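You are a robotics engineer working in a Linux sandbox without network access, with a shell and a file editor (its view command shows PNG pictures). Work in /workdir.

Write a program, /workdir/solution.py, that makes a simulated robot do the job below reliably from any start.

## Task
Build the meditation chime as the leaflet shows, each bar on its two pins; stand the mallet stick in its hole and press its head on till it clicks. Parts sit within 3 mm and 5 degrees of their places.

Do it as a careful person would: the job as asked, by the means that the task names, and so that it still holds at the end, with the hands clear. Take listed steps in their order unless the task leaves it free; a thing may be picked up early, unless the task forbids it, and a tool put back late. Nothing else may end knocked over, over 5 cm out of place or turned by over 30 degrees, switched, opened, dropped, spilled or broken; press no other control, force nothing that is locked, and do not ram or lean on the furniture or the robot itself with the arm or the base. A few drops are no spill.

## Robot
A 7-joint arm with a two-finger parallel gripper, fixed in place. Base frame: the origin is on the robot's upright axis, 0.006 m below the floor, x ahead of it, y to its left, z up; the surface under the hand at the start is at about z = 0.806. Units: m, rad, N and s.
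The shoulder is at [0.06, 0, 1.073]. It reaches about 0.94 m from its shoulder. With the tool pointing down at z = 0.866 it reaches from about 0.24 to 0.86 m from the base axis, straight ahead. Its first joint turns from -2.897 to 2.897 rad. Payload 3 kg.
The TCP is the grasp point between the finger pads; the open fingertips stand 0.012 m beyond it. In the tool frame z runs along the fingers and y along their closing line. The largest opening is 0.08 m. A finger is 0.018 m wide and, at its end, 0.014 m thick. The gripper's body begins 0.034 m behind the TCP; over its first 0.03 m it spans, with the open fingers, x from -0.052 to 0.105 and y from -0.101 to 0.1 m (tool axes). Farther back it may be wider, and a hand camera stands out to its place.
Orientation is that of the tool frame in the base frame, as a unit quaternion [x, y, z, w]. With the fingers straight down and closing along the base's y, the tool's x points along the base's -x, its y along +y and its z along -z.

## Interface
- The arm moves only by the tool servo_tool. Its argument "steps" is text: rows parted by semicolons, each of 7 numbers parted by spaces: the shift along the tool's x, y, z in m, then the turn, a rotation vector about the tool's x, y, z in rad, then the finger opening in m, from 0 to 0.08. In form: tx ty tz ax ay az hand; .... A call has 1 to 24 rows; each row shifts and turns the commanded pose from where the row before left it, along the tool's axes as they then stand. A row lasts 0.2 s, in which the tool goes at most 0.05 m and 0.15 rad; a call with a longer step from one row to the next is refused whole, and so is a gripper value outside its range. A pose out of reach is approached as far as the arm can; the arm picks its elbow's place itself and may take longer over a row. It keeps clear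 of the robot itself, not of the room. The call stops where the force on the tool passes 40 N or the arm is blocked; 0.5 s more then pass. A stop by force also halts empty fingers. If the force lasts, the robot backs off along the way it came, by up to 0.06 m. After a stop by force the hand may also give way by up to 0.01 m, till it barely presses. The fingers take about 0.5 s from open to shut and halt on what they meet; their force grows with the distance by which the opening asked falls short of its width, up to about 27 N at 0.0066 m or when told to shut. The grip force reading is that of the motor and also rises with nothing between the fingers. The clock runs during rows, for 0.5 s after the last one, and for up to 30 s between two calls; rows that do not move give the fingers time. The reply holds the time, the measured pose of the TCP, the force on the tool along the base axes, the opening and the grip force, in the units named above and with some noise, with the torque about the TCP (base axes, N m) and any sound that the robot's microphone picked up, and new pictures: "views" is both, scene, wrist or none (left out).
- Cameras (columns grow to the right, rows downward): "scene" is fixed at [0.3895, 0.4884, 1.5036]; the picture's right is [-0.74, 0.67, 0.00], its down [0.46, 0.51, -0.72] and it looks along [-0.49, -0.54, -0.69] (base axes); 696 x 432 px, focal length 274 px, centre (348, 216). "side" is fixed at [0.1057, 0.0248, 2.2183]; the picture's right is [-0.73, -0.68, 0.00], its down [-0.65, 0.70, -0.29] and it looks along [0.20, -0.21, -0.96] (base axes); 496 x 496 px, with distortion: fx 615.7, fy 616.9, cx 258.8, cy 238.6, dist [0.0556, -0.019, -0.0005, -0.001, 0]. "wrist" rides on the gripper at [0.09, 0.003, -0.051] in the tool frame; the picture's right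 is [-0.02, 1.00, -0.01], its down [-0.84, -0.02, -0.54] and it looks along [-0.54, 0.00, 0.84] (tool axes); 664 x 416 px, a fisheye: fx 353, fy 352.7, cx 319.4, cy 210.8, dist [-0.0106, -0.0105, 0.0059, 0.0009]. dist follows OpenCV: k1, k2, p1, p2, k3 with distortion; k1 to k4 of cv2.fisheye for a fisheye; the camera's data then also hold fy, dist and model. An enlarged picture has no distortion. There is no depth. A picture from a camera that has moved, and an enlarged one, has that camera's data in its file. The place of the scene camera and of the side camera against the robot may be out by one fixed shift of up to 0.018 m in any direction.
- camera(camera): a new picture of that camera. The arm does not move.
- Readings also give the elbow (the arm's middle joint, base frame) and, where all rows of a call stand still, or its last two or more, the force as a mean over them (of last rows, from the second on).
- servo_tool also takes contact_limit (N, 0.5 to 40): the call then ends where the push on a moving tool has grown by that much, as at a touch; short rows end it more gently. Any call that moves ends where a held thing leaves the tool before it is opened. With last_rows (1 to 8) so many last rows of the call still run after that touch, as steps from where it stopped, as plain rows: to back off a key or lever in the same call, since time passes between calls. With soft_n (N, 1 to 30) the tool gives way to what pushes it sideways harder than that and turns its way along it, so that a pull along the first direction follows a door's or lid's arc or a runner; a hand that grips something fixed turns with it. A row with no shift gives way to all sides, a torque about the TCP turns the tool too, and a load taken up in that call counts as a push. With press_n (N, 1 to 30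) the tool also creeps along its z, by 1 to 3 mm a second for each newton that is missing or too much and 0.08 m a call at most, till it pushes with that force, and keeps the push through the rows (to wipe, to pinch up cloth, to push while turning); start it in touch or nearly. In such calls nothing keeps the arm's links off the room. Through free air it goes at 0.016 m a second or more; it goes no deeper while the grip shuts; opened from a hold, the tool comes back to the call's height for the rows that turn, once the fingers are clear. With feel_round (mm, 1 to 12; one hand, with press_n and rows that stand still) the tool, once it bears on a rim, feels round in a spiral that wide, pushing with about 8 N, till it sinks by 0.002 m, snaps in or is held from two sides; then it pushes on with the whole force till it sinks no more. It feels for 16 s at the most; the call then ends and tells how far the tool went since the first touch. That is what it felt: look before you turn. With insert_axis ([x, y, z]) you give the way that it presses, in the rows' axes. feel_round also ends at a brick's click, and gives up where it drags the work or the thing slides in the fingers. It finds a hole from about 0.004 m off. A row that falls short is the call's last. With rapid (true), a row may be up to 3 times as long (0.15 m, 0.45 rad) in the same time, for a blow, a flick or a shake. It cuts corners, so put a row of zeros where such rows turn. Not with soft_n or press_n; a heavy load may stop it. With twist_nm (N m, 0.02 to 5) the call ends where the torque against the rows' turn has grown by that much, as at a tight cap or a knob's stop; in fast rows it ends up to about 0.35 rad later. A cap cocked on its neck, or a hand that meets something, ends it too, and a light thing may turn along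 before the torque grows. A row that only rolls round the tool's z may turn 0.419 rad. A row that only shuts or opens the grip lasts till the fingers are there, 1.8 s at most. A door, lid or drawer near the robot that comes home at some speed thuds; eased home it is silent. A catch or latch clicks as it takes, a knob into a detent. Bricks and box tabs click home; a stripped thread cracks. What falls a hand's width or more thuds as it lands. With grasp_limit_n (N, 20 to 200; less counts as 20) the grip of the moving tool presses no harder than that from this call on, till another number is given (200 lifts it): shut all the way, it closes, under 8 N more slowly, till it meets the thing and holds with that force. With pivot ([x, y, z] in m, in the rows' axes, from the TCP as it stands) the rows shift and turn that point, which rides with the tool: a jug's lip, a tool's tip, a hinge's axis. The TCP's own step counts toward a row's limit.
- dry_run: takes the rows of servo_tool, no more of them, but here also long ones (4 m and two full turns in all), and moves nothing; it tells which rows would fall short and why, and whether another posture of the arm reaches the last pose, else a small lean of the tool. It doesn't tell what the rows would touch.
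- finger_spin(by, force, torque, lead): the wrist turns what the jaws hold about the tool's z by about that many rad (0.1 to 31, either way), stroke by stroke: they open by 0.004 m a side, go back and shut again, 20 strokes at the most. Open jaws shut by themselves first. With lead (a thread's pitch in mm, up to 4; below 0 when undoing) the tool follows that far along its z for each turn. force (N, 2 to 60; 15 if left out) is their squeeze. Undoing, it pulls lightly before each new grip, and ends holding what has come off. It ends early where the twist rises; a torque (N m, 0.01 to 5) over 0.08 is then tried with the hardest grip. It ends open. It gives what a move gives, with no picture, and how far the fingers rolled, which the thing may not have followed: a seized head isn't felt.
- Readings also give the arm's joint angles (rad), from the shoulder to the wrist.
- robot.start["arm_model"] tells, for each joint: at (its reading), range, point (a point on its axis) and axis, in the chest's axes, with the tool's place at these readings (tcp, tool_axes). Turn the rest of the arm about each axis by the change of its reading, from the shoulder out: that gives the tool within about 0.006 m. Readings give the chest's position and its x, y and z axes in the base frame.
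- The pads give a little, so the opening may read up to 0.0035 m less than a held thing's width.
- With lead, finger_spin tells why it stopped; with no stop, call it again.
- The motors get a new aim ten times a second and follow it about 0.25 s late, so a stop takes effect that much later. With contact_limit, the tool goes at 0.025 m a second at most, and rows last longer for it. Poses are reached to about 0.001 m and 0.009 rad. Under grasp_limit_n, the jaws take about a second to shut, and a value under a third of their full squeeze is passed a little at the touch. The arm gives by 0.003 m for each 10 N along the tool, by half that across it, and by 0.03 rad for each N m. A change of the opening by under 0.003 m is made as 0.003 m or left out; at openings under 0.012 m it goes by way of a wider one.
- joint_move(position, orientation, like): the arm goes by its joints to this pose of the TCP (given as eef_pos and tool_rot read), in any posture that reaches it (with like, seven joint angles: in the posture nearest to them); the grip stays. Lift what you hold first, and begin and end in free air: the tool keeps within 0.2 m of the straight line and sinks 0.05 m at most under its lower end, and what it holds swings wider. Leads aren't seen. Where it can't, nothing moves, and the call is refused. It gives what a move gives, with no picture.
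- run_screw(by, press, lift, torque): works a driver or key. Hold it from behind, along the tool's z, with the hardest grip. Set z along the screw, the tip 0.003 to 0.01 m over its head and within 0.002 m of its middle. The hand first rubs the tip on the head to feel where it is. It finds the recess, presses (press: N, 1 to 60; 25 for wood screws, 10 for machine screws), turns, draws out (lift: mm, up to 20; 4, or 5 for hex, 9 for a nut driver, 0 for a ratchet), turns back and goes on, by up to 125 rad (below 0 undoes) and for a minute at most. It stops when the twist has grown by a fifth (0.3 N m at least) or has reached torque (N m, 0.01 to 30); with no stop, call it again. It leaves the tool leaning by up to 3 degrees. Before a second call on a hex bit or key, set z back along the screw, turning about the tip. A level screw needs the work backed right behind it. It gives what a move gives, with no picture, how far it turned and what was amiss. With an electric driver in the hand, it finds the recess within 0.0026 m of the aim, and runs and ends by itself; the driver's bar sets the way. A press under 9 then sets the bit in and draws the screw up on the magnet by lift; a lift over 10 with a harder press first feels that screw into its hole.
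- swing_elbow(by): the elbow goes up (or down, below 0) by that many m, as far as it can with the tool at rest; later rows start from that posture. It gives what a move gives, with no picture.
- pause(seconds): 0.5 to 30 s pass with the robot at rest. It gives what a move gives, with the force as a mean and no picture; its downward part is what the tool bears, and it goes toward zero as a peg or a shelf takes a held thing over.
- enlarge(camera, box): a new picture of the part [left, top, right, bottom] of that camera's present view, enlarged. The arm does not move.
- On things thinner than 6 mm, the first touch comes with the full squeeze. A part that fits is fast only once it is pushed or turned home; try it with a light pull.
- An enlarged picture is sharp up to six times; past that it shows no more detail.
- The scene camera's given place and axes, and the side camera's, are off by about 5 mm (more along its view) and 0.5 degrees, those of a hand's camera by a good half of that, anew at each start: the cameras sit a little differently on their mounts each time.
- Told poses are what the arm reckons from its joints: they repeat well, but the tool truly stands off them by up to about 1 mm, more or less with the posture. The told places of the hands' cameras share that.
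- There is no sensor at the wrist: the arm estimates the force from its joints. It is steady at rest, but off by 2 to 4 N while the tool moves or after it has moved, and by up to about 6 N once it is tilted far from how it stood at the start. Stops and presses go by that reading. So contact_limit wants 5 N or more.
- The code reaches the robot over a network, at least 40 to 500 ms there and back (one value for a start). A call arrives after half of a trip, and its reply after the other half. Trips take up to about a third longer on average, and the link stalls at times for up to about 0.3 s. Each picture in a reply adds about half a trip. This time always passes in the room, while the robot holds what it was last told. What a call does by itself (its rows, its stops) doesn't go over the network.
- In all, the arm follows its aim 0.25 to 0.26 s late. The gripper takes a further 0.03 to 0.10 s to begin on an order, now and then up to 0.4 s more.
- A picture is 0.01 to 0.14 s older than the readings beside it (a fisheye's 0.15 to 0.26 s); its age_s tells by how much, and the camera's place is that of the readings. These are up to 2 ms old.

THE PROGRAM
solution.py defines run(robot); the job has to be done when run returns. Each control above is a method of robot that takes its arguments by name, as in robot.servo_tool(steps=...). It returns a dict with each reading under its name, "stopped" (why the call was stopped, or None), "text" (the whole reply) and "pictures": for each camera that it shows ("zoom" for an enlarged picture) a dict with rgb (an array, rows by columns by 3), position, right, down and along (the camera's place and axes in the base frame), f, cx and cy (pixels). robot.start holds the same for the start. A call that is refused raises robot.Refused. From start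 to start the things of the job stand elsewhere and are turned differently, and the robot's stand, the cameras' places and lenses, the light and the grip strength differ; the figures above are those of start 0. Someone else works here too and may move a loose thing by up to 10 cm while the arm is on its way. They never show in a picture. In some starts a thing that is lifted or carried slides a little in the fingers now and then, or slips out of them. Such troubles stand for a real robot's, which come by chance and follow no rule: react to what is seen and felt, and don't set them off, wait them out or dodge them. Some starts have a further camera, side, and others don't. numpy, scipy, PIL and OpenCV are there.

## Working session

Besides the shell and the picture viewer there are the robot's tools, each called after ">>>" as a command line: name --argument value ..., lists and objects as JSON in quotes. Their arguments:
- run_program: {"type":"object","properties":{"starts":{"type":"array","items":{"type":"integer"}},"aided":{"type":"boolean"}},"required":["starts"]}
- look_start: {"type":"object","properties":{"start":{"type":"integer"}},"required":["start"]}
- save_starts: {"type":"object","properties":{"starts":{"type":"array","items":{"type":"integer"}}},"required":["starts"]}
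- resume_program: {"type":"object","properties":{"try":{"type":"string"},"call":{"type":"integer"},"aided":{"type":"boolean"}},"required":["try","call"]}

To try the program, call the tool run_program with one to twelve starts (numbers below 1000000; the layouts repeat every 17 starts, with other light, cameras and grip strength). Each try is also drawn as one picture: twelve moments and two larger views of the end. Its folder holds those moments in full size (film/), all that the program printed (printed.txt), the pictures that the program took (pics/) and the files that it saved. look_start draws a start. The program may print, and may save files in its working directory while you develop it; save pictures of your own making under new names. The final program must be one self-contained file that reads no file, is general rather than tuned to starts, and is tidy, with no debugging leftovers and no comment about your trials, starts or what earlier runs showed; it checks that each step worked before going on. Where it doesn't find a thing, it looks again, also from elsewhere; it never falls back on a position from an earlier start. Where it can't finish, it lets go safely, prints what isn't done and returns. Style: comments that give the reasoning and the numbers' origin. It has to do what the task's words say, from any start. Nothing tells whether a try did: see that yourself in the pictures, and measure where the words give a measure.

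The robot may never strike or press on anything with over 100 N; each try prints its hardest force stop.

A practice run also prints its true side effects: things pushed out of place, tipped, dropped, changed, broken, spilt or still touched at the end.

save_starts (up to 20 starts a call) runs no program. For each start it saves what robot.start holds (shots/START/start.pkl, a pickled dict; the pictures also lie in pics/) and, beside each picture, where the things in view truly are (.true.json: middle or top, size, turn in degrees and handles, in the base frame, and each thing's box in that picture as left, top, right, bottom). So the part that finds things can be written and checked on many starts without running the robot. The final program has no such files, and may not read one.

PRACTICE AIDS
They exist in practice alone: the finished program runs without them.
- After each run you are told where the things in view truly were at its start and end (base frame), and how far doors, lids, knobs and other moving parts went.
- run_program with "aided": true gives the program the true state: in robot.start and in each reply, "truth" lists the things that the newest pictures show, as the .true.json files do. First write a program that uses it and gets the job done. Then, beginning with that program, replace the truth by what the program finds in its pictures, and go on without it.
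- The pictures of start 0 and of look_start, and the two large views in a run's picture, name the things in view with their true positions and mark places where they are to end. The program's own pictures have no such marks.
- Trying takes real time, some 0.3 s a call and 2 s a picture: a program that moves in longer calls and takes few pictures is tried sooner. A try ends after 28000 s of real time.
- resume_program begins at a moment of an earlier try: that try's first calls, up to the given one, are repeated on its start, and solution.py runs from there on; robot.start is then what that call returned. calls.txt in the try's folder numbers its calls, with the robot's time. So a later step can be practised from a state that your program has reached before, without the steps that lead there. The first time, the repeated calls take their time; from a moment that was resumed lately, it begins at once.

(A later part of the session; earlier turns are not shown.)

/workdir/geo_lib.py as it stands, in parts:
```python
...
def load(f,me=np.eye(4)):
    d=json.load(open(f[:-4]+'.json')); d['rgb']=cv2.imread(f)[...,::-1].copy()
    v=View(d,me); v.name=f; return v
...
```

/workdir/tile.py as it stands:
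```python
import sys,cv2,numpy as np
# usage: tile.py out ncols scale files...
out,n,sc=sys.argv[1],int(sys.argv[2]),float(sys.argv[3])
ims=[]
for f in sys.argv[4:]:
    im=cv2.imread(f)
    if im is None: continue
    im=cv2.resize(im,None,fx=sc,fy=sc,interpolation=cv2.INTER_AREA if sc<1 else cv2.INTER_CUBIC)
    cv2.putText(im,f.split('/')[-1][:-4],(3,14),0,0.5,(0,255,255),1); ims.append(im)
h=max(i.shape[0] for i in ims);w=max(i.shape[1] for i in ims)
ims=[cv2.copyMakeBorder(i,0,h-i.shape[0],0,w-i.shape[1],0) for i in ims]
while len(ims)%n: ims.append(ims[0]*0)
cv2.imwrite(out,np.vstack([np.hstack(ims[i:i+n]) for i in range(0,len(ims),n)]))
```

>>> run_program --starts '[0,3,6,13]' --aided true

```text
start 0: the program ran to its end; ended at 57 s after 36 calls; force stops 0; side effects: none; picture: runs/006_start0/film.png
truly, at the start (base frame, m): chime base middle [0.324, -0.213, 0.829], turned -134.0 degrees; pin bridge middle [0.457, -0.353, 0.829], turned 43.0 degrees; pin bridge middle [0.477, -0.394, 0.829], turned 46.0 degrees; chime bar middle [0.121, -0.442, 0.828], turned 53.0 degrees; chime bar middle [0.618, 0.123, 0.828], turned -133.0 degrees; chime bar middle [0.562, 0.009, 0.828], turned 41.0 degrees; chime bar middle [0.186, -0.41, 0.828], turned 75.0 degrees; chime bar middle [0.039, -0.541, 0.828], turned -141.0 degrees; chime bar middle [0.097, -0.491, 0.828], turned -136.0 degrees; chime bar middle [0.588, 0.029, 0.828], turned -141.0 degrees; chime bar middle [0.513, -0.062, 0.828], turned 54.0 degrees; mallet stick middle [0.355, -0.484, 0.885], turned -35.0 degrees; mallet head middle [0.636, -0.144, 0.817], turned -89.0 degrees; bar board middle [0.111, -0.473, 0.815], turned -130.0 degrees; add key middle [0.247, -0.614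, 0.864], slid to -0.0 (shut 0.0, open 0.002); start key middle [0.221, -0.645, 0.864], slid to -0.0 (shut 0.0, open 0.002)
truly, at the end (base frame, m): chime base middle [0.324, -0.213, 0.829], turned -134.0 degrees; pin bridge middle [0.457, -0.353, 0.829], turned 43.0 degrees; pin bridge middle [0.477, -0.394, 0.829], turned 46.0 degrees; chime bar middle [0.121, -0.442, 0.828], turned 53.0 degrees; chime bar middle [0.618, 0.123, 0.828], turned -133.0 degrees; chime bar middle [0.562, 0.009, 0.828], turned 41.0 degrees; chime bar middle [0.186, -0.41, 0.828], turned 75.0 degrees; chime bar middle [0.039, -0.541, 0.828], turned -141.0 degrees; chime bar middle [0.097, -0.491, 0.828], turned -136.0 degrees; chime bar middle [0.588, 0.029, 0.828], turned -141.0 degrees; chime bar middle [0.513, -0.062, 0.828], turned 54.0 degrees; mallet stick middle [0.355, -0.484, 0.885], turned -35.0 degrees; mallet head middle [0.636, -0.144, 0.817], turned -89.0 degrees; bar board middle [0.572, 0.019, 0.815], turned -120.0 degrees; yoga block middle [0.825, -0.029, 0.881], turned -38.0 degrees
truly, parts that move: add key slides from 0 (shut) to 2 (open) mm: -0 at the start, -0 to -0 on the way, -0 at the end; start key slides from 0 (shut) to 2 (open) mm: -0 at the start, -0 to -0 on the way, -0 at the end; middle bench drawer slides from 0 (shut) to 360 (open) mm: 0 at the start, 0 to 0 on the way, 0 at the end
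 0.134, 0.008], 'yaw': 41.0, 'tilt': 0, 'foot_top_z': [0.824, 0.831]}, {'name': 'chime bar', 'centre': [0.186, -0.41, 0.828], 'size': [0.019, 0.127, 0.008], 'yaw': 75.0, 'tilt': 0, 'foot_top_z': [0.824, 0.831]}, {'name': 'chime bar', 'centre': [0.039, -0.541, 0.828], 'size': [0.019, 0.121, 0.008], 'yaw': -141.0, 'tilt': 0, 'foot_top_z': [0.824, 0.831]}, {'name': 'chime bar', 'centre': [0.097, -0.491, 0.828], 'size': [0.019, 0.114, 0.008], 'yaw': -136.0, 'tilt': 0, 'foot_top_z': [0.824, 0.831]}, {'name': 'chime bar', 'centre': [0.588, 0.029, 0.828], 'size': [0.019, 0.107, 0.008], 'yaw': -141.0, 'tilt': 0, 'foot_top_z': [0.824, 0.831]}, {'name': 'chime bar', 'centre': [0.513, -0.062, 0.828], 'size': [0.019, 0.1, 0.008], 'yaw': 54.0, 'tilt': 0, 'foot_top_z': [0.824, 0.831]}, {'name': 'mallet stick', 'centre': [0.355, -0.484, 0.885], 'size': [0.011, 0.011, 0.144], 'yaw': -35.0, 'tilt': 0, 'foot_top_z': [0.813, 0.957]}, {'name': 'mallet head', 'centre': [0.636, -0.144, 0.817], 'size': [0.027, 0.026, 0.023], 'yaw': -89.0, 'tilt': 0, 'foot_top_z': [0.805, 0.829]}, {'name': 'bridge board', 'centre': [0.48, -0.365, 0.819], 'size': [0.403, 0.106, 0.027], 'yaw': -136.0, 'tilt': 0, 'foot_top_z': [0.805, 0.832]}, {'name': 'bar board', 'centre': [0.111, -0.473, 0.815], 'size': [0.26, 0.178, 0.018], 'yaw': -130.0, 'tilt': 0, 'foot_top_z': [0.805, 0.824]}], 'pictures': {}}
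True [-2.133, -0.963, 1.173, 2.292, 0.585, 1.785, -0.689] None [-0.1 -0.5  0.1 -0.7  3.5  1.3]
True [-1.822, -1.45, 1.03, 2.594, 1.038, 1.735, 0.923] None [-1.1  0.2 -0.1  0.8 -1.8 -1.5]
True [-1.646, -0.691, 0.595, 2.681, 0.504, 1.157, -2.225] None [ 0.5 -0.6  0.2  0.7 -2.2 -2.7]
True [-1.265, -0.588, 0.548, 2.627, 0.358, 0.956, -3.3] None [ 0.   0.7 -0.1  2.8  1.3 -2.7]
True [-2.382, -0.344, 0.852, 2.185, 0.112, 1.33, -0.843] None [-0.2 -0.1  0.1  1.5  2.4  2.9]
True [-2.286, -0.503, 0.827, 2.285, 0.223, 1.367, -0.845] None [-0.4 -0.6  0.3  3.6  1.7  1.3]
True [-2.183, -0.52, 1.22, 2.07, 0.426, 1.489, -0.374] None [-0.4  0.2 -0.3  3.6  1.7  1.3]
True [-2.114, -0.562, 1.244, 2.056, 0.485, 1.517, -0.291] None [ 0.2 -0.3 -0.2  3.6  1.7  1.3]
True [-1.99, -0.672, 1.463, 1.855, 0.691, 1.616, 0.089] None [-0.3 -0.  -0.2  3.6  1.7  1.3]
True [-2.063, -0.693, 1.587, 1.723, 0.735, 1.642, 0.192] None [0.4 0.1 0.5 3.6 1.7 1.3]
True [-1.422, -0.852, 1.068, 2.224, 0.749, 1.658, 0.124] None [-0.2 -0.7  0.4  1.   0.6  1. ]
True [-1.482, -0.815, 1.196, 2.093, 0.792, 1.656, 0.234] None [-0.3 -0.7  0.3  3.6  1.7  1.3]

start 3: the program ran to its end; ended at 52 s after 36 calls; force stops 0; side effects: none; picture: runs/006_start3/film.png
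truly, at the start (base frame, m): chime base middle [0.338, 0.478, 0.815], turned -50.0 degrees; pin bridge middle [0.466, 0.57, 0.815], turned -50.0 degrees; pin bridge middle [0.485, 0.666, 0.815], turned 136.0 degrees; chime bar middle [0.138, 0.69, 0.812], turned 127.0 degrees; chime bar middle [0.535, 0.237, 0.812], turned 147.0 degrees; chime bar middle [0.616, 0.13, 0.812], turned -55.0 degrees; chime bar middle [0.017, 0.753, 0.812], turned 146.0 degrees; chime bar middle [0.145, 0.65, 0.812], turned 131.0 degrees; chime bar middle [0.578, 0.179, 0.812], turned 124.0 degrees; chime bar middle [0.478, 0.245, 0.812], turned 132.0 degrees; chime bar middle [0.088, 0.729, 0.812], turned -30.0 degrees; mallet stick middle [0.581, 0.476, 0.872], turned 121.0 degrees; mallet head middle [0.462, 0.491, 0.803], turned -71.0 degrees; bar board middle [0.091, 0.711, 0.8], turned -41.0 degrees
truly, at the end (base frame, m): chime base middle [0.338, 0.478, 0.815], turned -50.0 degrees; pin bridge middle [0.466, 0.57, 0.815], turned -50.0 degrees; pin bridge middle [0.485, 0.666, 0.815], turned 136.0 degrees; chime bar middle [0.138, 0.69, 0.812], turned 127.0 degrees; chime bar middle [0.535, 0.237, 0.812], turned 147.0 degrees; chime bar middle [0.616, 0.13, 0.812], turned -55.0 degrees; chime bar middle [0.017, 0.753, 0.812], turned 146.0 degrees; chime bar middle [0.145, 0.65, 0.812], turned 131.0 degrees; chime bar middle [0.578, 0.179, 0.812], turned 124.0 degrees; chime bar middle [0.478, 0.245, 0.812], turned 132.0 degrees; chime bar middle [0.088, 0.729, 0.812], turned -30.0 degrees; mallet stick middle [0.581, 0.476, 0.872], turned 121.0 degrees; mallet head middle [0.462, 0.491, 0.803], turned -71.0 degrees; bar board middle [0.091, 0.711, 0.8], turned -41.0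 degrees; yoga block middle [0.261, 0.913, 0.829], turned 83.0 degrees
truly, parts that move: middle bench drawer slides from 0 (shut) to 360 (open) mm: 0 at the start, 0 to 0 on the way, 0 at the end; add key slides from 0 (shut) to 2 (open) mm: -0 at the start, -0 to -0 on the way, -0 at the end; start key slides from 0 (shut) to 2 (open) mm: -0 at the start, -0 to -0 on the way, -0 at the end
 0.008], 'yaw': 127.0, 'tilt': 0, 'foot_top_z': [0.808, 0.816]}, {'name': 'chime bar', 'centre': [0.535, 0.237, 0.812], 'size': [0.019, 0.142, 0.008], 'yaw': 147.0, 'tilt': 0, 'foot_top_z': [0.808, 0.816]}, {'name': 'chime bar', 'centre': [0.616, 0.13, 0.812], 'size': [0.019, 0.135, 0.008], 'yaw': -55.0, 'tilt': 0, 'foot_top_z': [0.808, 0.816]}, {'name': 'chime bar', 'centre': [0.017, 0.753, 0.812], 'size': [0.019, 0.128, 0.008], 'yaw': 146.0, 'tilt': 0, 'foot_top_z': [0.808, 0.816]}, {'name': 'chime bar', 'centre': [0.145, 0.65, 0.812], 'size': [0.019, 0.121, 0.008], 'yaw': 131.0, 'tilt': 0, 'foot_top_z': [0.808, 0.816]}, {'name': 'chime bar', 'centre': [0.578, 0.179, 0.812], 'size': [0.019, 0.115, 0.008], 'yaw': 124.0, 'tilt': 0, 'foot_top_z': [0.808, 0.816]}, {'name': 'chime bar', 'centre': [0.478, 0.245, 0.812], 'size': [0.019, 0.108, 0.008], 'yaw': 132.0, 'tilt': 0, 'foot_top_z': [0.808, 0.816]}, {'name': 'chime bar', 'centre': [0.088, 0.729, 0.812], 'size': [0.019, 0.101, 0.008], 'yaw': -30.0, 'tilt': 0, 'foot_top_z': [0.808, 0.816]}, {'name': 'mallet stick', 'centre': [0.581, 0.476, 0.872], 'size': [0.011, 0.011, 0.145], 'yaw': 121.0, 'tilt': 0, 'foot_top_z': [0.799, 0.944]}, {'name': 'mallet head', 'centre': [0.462, 0.491, 0.803], 'size': [0.027, 0.026, 0.024], 'yaw': -71.0, 'tilt': 0, 'foot_top_z': [0.791, 0.815]}], 'pictures': {}}
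True [1.016, 0.368, 0.08, 1.573, -0.002, 1.651, 0.047] None [ 0.7  0.6 -0.1 -4.4  0.5 -5.5]
True [1.178, 0.143, 0.009, 1.977, 0.002, 1.016, 1.742] None [-0.1 -0.8 -0.6 -3.3  3.   1.4]
True [0.84, 0.002, -0.019, 2.183, 0.127, 0.972, -1.796] None [ 0.1  0.7 -0.2  2.6 -7.5  2. ]
True [0.972, 0.168, 0.019, 1.953, -0.01, 0.922, -3.049] None [ 0.3 -0.5 -0.4  3.9  2.   1.2]
True [0.714, 0.044, -0.22, 1.916, -0.028, 1.377, -0.201] None [-0.5 -0.8 -0.  -1.7 -0.4 -5.9]
True [0.764, 0.014, -0.161, 1.951, -0.014, 1.374, -0.096] None [-0.  -0.2  0.3 -1.5 -0.5 -7.8]
True [1.026, 0.539, -0.087, 1.208, 0.096, 1.588, 0.236] None [ 1.2  0.2 -0.5 -1.7 -0.4 -5.9]
True [1.08, 0.625, -0.056, 1.068, 0.099, 1.635, 0.326] None [ 1.5  0.5 -0.5 -1.7 -0.4 -5.9]
True [1.201, 0.993, -0.016, 0.429, 0.115, 1.892, 0.513] None [ -12.3 -120.6   -2.8   -1.7   -0.4   -5.9]
True [1.204, 0.981, -0.016, 0.454, 0.115, 1.881, 0.515] None [ -11.4 -178.7   -2.7   -1.7   -0.4   -5.9]
True [1.353, 0.541, 0.15, 1.223, 0.066, 1.522, 0.784] None [ 0.3  1.4  0.6 -2.6 -0.5  2.9]
True [1.431, 0.784, 0.161, 0.822, 0.038, 1.672, 0.862] None [-0.3  0.4  0.5 -0.2 -1.6  5. ]

start 6: the program ran to its end; ended at 46 s after 36 calls; force stops 0; side effects: none; picture: runs/006_start6/film.png
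truly, at the start (base frame, m): chime base middle [0.417, 0.451, 0.828], turned -54.0 degrees; pin bridge middle [0.544, 0.6, 0.828], turned 120.0 degrees; pin bridge middle [0.585, 0.627, 0.828], turned -55.0 degrees; chime bar middle [0.16, 0.661, 0.825], turned 120.0 degrees; chime bar middle [0.073, 0.753, 0.825], turned -44.0 degrees; chime bar middle [0.635, 0.25, 0.825], turned -19.0 degrees; chime bar middle [0.728, 0.167, 0.825], turned 145.0 degrees; chime bar middle [0.142, 0.69, 0.825], turned 119.0 degrees; chime bar middle [0.687, 0.199, 0.825], turned -54.0 degrees; chime bar middle [0.22, 0.605, 0.825], turned -40.0 degrees; chime bar middle [0.58, 0.275, 0.825], turned 139.0 degrees; mallet stick middle [0.661, 0.497, 0.885], turned -124.0 degrees; mallet head middle [0.425, 0.611, 0.816], turned 128.0 degrees; bar board middle [0.157, 0.683, 0.813], turned -42.0 degrees
truly, at the end (base frame, m): chime base middle [0.417, 0.451, 0.828], turned -54.0 degrees; pin bridge middle [0.544, 0.6, 0.828], turned 120.0 degrees; pin bridge middle [0.585, 0.627, 0.828], turned -55.0 degrees; chime bar middle [0.16, 0.661, 0.825], turned 120.0 degrees; chime bar middle [0.073, 0.753, 0.825], turned -44.0 degrees; chime bar middle [0.635, 0.25, 0.825], turned -19.0 degrees; chime bar middle [0.728, 0.167, 0.825], turned 145.0 degrees; chime bar middle [0.142, 0.69, 0.825], turned 119.0 degrees; chime bar middle [0.687, 0.199, 0.825], turned -54.0 degrees; chime bar middle [0.22, 0.605, 0.825], turned -40.0 degrees; chime bar middle [0.58, 0.275, 0.825], turned 139.0 degrees; mallet stick middle [0.661, 0.497, 0.885], turned -124.0 degrees; mallet head middle [0.425, 0.611, 0.816], turned 128.0 degrees; bar board middle [0.157, 0.683, 0.813], turned -42.0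 degrees; yoga block middle [0.278, 0.955, 0.842], turned 40.0 degrees
truly, parts that move: middle bench drawer slides from 0 (shut) to 360 (open) mm: 53.5 at the start, 53.5 to 53.5 on the way, 53.5 at the end; add key slides from 0 (shut) to 2 (open) mm: -0 at the start, -0 to -0 on the way, -0 at the end; start key slides from 0 (shut) to 2 (open) mm: -0 at the start, -0 to -0 on the way, -0 at the end
9, 0.008], 'yaw': 120.0, 'tilt': 0, 'foot_top_z': [0.821, 0.829]}, {'name': 'chime bar', 'centre': [0.073, 0.753, 0.825], 'size': [0.019, 0.142, 0.008], 'yaw': -44.0, 'tilt': 0, 'foot_top_z': [0.821, 0.829]}, {'name': 'chime bar', 'centre': [0.635, 0.25, 0.825], 'size': [0.019, 0.136, 0.008], 'yaw': -19.0, 'tilt': 0, 'foot_top_z': [0.821, 0.829]}, {'name': 'chime bar', 'centre': [0.728, 0.167, 0.825], 'size': [0.019, 0.129, 0.008], 'yaw': 145.0, 'tilt': 0, 'foot_top_z': [0.821, 0.829]}, {'name': 'chime bar', 'centre': [0.142, 0.69, 0.825], 'size': [0.019, 0.122, 0.008], 'yaw': 119.0, 'tilt': 0, 'foot_top_z': [0.821, 0.829]}, {'name': 'chime bar', 'centre': [0.687, 0.199, 0.825], 'size': [0.019, 0.115, 0.008], 'yaw': -54.0, 'tilt': 0, 'foot_top_z': [0.821, 0.829]}, {'name': 'chime bar', 'centre': [0.22, 0.605, 0.825], 'size': [0.019, 0.108, 0.008], 'yaw': -40.0, 'tilt': 0, 'foot_top_z': [0.821, 0.829]}, {'name': 'chime bar', 'centre': [0.58, 0.275, 0.825], 'size': [0.019, 0.102, 0.008], 'yaw': 139.0, 'tilt': 0, 'foot_top_z': [0.821, 0.829]}, {'name': 'mallet stick', 'centre': [0.661, 0.497, 0.885], 'size': [0.011, 0.011, 0.146], 'yaw': -124.0, 'tilt': 0, 'foot_top_z': [0.812, 0.958]}, {'name': 'mallet head', 'centre': [0.425, 0.611, 0.816], 'size': [0.027, 0.027, 0.024], 'yaw': 128.0, 'tilt': 0, 'foot_top_z': [0.804, 0.828]}], 'pictures': {}}
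True [1.145, 0.44, -0.302, 1.466, 0.105, 1.703, -0.07] None [ 0.4  1.2  0.2 -4.  -1.8 -1.1]
True [1.405, 0.148, -0.372, 1.967, 0.068, 1.035, 1.703] None [ 0.7  0.  -0.3 -2.4  5.1  1.9]
True [1.037, 0.134, -0.356, 2.005, 0.169, 1.033, -1.812] None [-1.   0.4 -0.7 -2.5  0.  -4.7]
True [1.077, 0.25, -0.204, 1.827, 0.044, 0.972, -3.047] None [ 0.5 -1.   0.2 -2.3 -2.  -5.3]
True [0.939, 0.211, -0.656, 1.733, 0.059, 1.431, -0.36] None [ 0.5  0.6 -0.8  1.5  2.8  0.9]
True [1.005, 0.15, -0.604, 1.794, 0.037, 1.421, -0.241] None [ 0.7  0.9 -0.2  4.2  1.4 -0.8]
True [1.087, 0.663, -0.471, 1.051, 0.293, 1.688, 0.054] None [ 0.1  0.8 -0.1  1.6  2.7 -1. ]
True [1.115, 0.73, -0.429, 0.927, 0.309, 1.733, 0.148] None [ 0.6  0.5 -0.4  4.2  1.4 -0.8]
True [1.096, 1.021, -0.309, 0.375, 0.344, 1.943, 0.375] None [ -15.  -129.    -3.1   -3.    -2.8    0.4]
True [1.115, 0.99, -0.305, 0.436, 0.335, 1.913, 0.377] None [ -13.4 -182.8   -3.1   -4.7   -3.5   -1.7]
True [1.471, 0.464, -0.237, 1.333, 0.22, 1.52, 0.595] None [ 0.1  0.8  1.  -1.2 -2.4  1.2]
True [1.477, 0.642, -0.195, 1.047, 0.241, 1.616, 0.675] None [-0.7  1.   1.2 -1.2 -2.4  1.2]

start 13: the program ran to its end; ended at 56 s after 36 calls; force stops 0; side effects: none; picture: runs/006_start13/film.png
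truly, at the start (base frame, m): chime base middle [0.534, 0.178, 0.824], turned -79.0 degrees; pin bridge middle [0.706, 0.246, 0.825], turned 88.0 degrees; pin bridge middle [0.762, 0.231, 0.825], turned 95.0 degrees; chime bar middle [0.475, 0.592, 0.82], turned -103.0 degrees; chime bar middle [0.568, -0.229, 0.82], turned 107.0 degrees; chime bar middle [0.538, -0.171, 0.82], turned 88.0 degrees; chime bar middle [0.534, -0.133, 0.82], turned 88.0 degrees; chime bar middle [0.491, 0.477, 0.82], turned -78.0 degrees; chime bar middle [0.511, 0.404, 0.82], turned 82.0 degrees; chime bar middle [0.508, 0.533, 0.82], turned -83.0 degrees; chime bar middle [0.527, -0.053, 0.82], turned -80.0 degrees; mallet stick middle [0.756, 0.064, 0.887], turned -75.0 degrees; mallet head middle [0.681, 0.435, 0.82], turned -100.0 degrees; bar board middle [0.495, 0.512, 0.807], turned -83.0 degrees
truly, at the end (base frame, m): chime base middle [0.534, 0.178, 0.824], turned -79.0 degrees; pin bridge middle [0.706, 0.246, 0.825], turned 88.0 degrees; pin bridge middle [0.762, 0.231, 0.825], turned 95.0 degrees; chime bar middle [0.475, 0.592, 0.82], turned -103.0 degrees; chime bar middle [0.568, -0.229, 0.82], turned 107.0 degrees; chime bar middle [0.538, -0.171, 0.82], turned 88.0 degrees; chime bar middle [0.534, -0.133, 0.82], turned 88.0 degrees; chime bar middle [0.491, 0.477, 0.82], turned -78.0 degrees; chime bar middle [0.511, 0.404, 0.82], turned 82.0 degrees; chime bar middle [0.508, 0.533, 0.82], turned -83.0 degrees; chime bar middle [0.527, -0.053, 0.82], turned -80.0 degrees; mallet stick middle [0.756, 0.064, 0.887], turned -75.0 degrees; mallet head middle [0.681, 0.435, 0.82], turned -100.0 degrees; bar board middle [0.495, 0.512, 0.807], turned -83.0 degrees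; yoga block middle [0.757, 0.609, 0.836], turned -16.0 degrees
truly, parts that move: add key slides from 0 (shut) to 2 (open) mm: -0 at the start, -0 to -0 on the way, -0 at the end; middle bench drawer slides from 0 (shut) to 360 (open) mm: 0 at the start, 0 to 0 on the way, 0 at the end; start key slides from 0 (shut) to 2 (open) mm: -0 at the start, -0 to -0 on the way, -0 at the end
size': [0.021, 0.157, 0.009], 'yaw': 107.0, 'tilt': 0, 'foot_top_z': [0.816, 0.824]}, {'name': 'chime bar', 'centre': [0.538, -0.171, 0.82], 'size': [0.021, 0.15, 0.009], 'yaw': 88.0, 'tilt': 0, 'foot_top_z': [0.816, 0.824]}, {'name': 'chime bar', 'centre': [0.534, -0.133, 0.82], 'size': [0.021, 0.142, 0.009], 'yaw': 88.0, 'tilt': 0, 'foot_top_z': [0.816, 0.824]}, {'name': 'chime bar', 'centre': [0.491, 0.477, 0.82], 'size': [0.021, 0.135, 0.009], 'yaw': -78.0, 'tilt': 0, 'foot_top_z': [0.816, 0.824]}, {'name': 'chime bar', 'centre': [0.511, 0.404, 0.82], 'size': [0.021, 0.127, 0.009], 'yaw': 82.0, 'tilt': 0, 'foot_top_z': [0.816, 0.824]}, {'name': 'chime bar', 'centre': [0.508, 0.533, 0.82], 'size': [0.021, 0.12, 0.009], 'yaw': -83.0, 'tilt': 0, 'foot_top_z': [0.816, 0.824]}, {'name': 'chime bar', 'centre': [0.527, -0.053, 0.82], 'size': [0.021, 0.112, 0.009], 'yaw': -80.0, 'tilt': 0, 'foot_top_z': [0.816, 0.824]}, {'name': 'mallet stick', 'centre': [0.756, 0.064, 0.887], 'size': [0.012, 0.012, 0.161], 'yaw': -75.0, 'tilt': 0, 'foot_top_z': [0.807, 0.968]}, {'name': 'mallet head', 'centre': [0.681, 0.435, 0.82], 'size': [0.03, 0.029, 0.026], 'yaw': -100.0, 'tilt': 0, 'foot_top_z': [0.807, 0.833]}, {'name': 'bar board', 'centre': [0.548, -0.148, 0.807], 'size': [0.242, 0.203, 0.018], 'yaw': -86.0, 'tilt': 0, 'foot_top_z': [0.798, 0.816]}], 'pictures': {}}
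True [0.728, 0.215, -0.36, 1.805, 0.075, 1.588, -0.017] None [ 0.7 -0.8  0.1 -1.9  0.7 -0.1]
True [0.845, 0.009, -0.328, 2.15, 0.005, 0.981, 1.754] None [ 0.4 -0.5 -0.2 -1.6  1.2  0.7]
True [0.906, -0.171, -0.771, 2.328, -0.021, 0.951, -1.707] None [-0.7 -0.1 -0.2  0.6 -2.8 -1.3]
True [1.004, 0.054, -0.709, 2.114, 0.037, 0.892, -3.086] None [ 0.3 -0.4 -0.5 -0.2 -3.5 -5. ]
True [0.792, 0.105, -1.026, 1.902, 0.01, 1.368, -0.433] None [ 0.2  0.3 -0.4 -3.3 -1.1  2.5]
True [0.864, -0.007, -0.958, 1.974, -0.061, 1.361, -0.267] None [-0.3  0.5  0.1 -1.1 -0.8  0.5]
True [0.916, 0.456, -0.759, 1.477, 0.307, 1.532, -0.056] None [-0.1  0.3 -0.2 -1.1 -2.9  2.7]
True [0.983, 0.497, -0.756, 1.421, 0.347, 1.555, 0.023] None [-0.1  0.3 -0.1 -0.9 -2.9  0.7]
True [1.066, 0.74, -0.592, 0.979, 0.464, 1.703, 0.394] None [ 1.   0.4 -0.7 -1.3  1.2  0.5]
True [0.911, 1.019, -0.473, 0.424, 0.51, 1.906, 0.55] None [  0.8 -10.5  -0.   -0.3  -2.8  -5.4]
True [1.522, 0.278, -0.749, 1.693, 0.302, 1.421, 0.517] None [ 0.5  1.  -0.9 -1.5  1.   2.7]
True [1.515, 0.431, -0.73, 1.504, 0.4, 1.489, 0.55] None [ 0.3  0.5 -0.7 -1.5  1.   2.7]
```

```bash
cd /workdir
grep -o "{'stopped': None, 'text'.\{200\}" runs/006_start0/printed.txt | head -1; ls runs/006_start6/pics/*.png | xargs -n1 basename | tr '\n' ' '; for f in runs/006_start6/pics/*zoom.json; do python3 -c "
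import json;d=json.load(open('$f'));print(d['f'],d['cx'],d['cy'],end=' | ')"; done
F=""; for s in 0 6; do L=($(ls runs/006_start$s/pics/*.png | tail -n +4)); for i in 0 1 3 5 7 9 10 17; do F="$F ${L[$i]}"; done; done;  python3 tile.py v/a.png 4 0.6 $F
```

```text
{'stopped': None, 'text': 'every row is in reach', 'every row is in reach': '', 'truth': [{'name': 'chime base', 'centre': [0.324, -0.213, 0.829], 'size': [0.317, 0.119, 0.047], 'yaw': -134.0, 'tilt': 0, 'foot_top_z': [0.805
000_scene.png 000_side.png 000_wrist.png 002_wrist.png 004_wrist.png 007_wrist.png 010_zoom.png 013_zoom.png 016_zoom.png 018_zoom.png 022_zoom.png 024_zoom.png 027_zoom.png 028_zoom.png 029_wrist.png 031_zoom.png 032_zoom.png 033_wrist.png 035_zoom.png 038_zoom.png 040_zoom.png 042_zoom.png 384.6 339.7 335.8 | 384.6 339.7 335.8 | 384.6 339.7 335.8 | 384.6 339.7 335.8 | 384.6 339.7 335.8 | 384.6 339.7 335.8 | 384.6 339.7 335.8 | 154.8 331.8 331.8 | 384.6 339.7 335.8 | 154.8 331.8 331.8 | 384.6 339.7 335.8 | 384.6 339.7 335.8 | 384.6 339.7 335.8 | 384.6 339.7 335.8 | 
```

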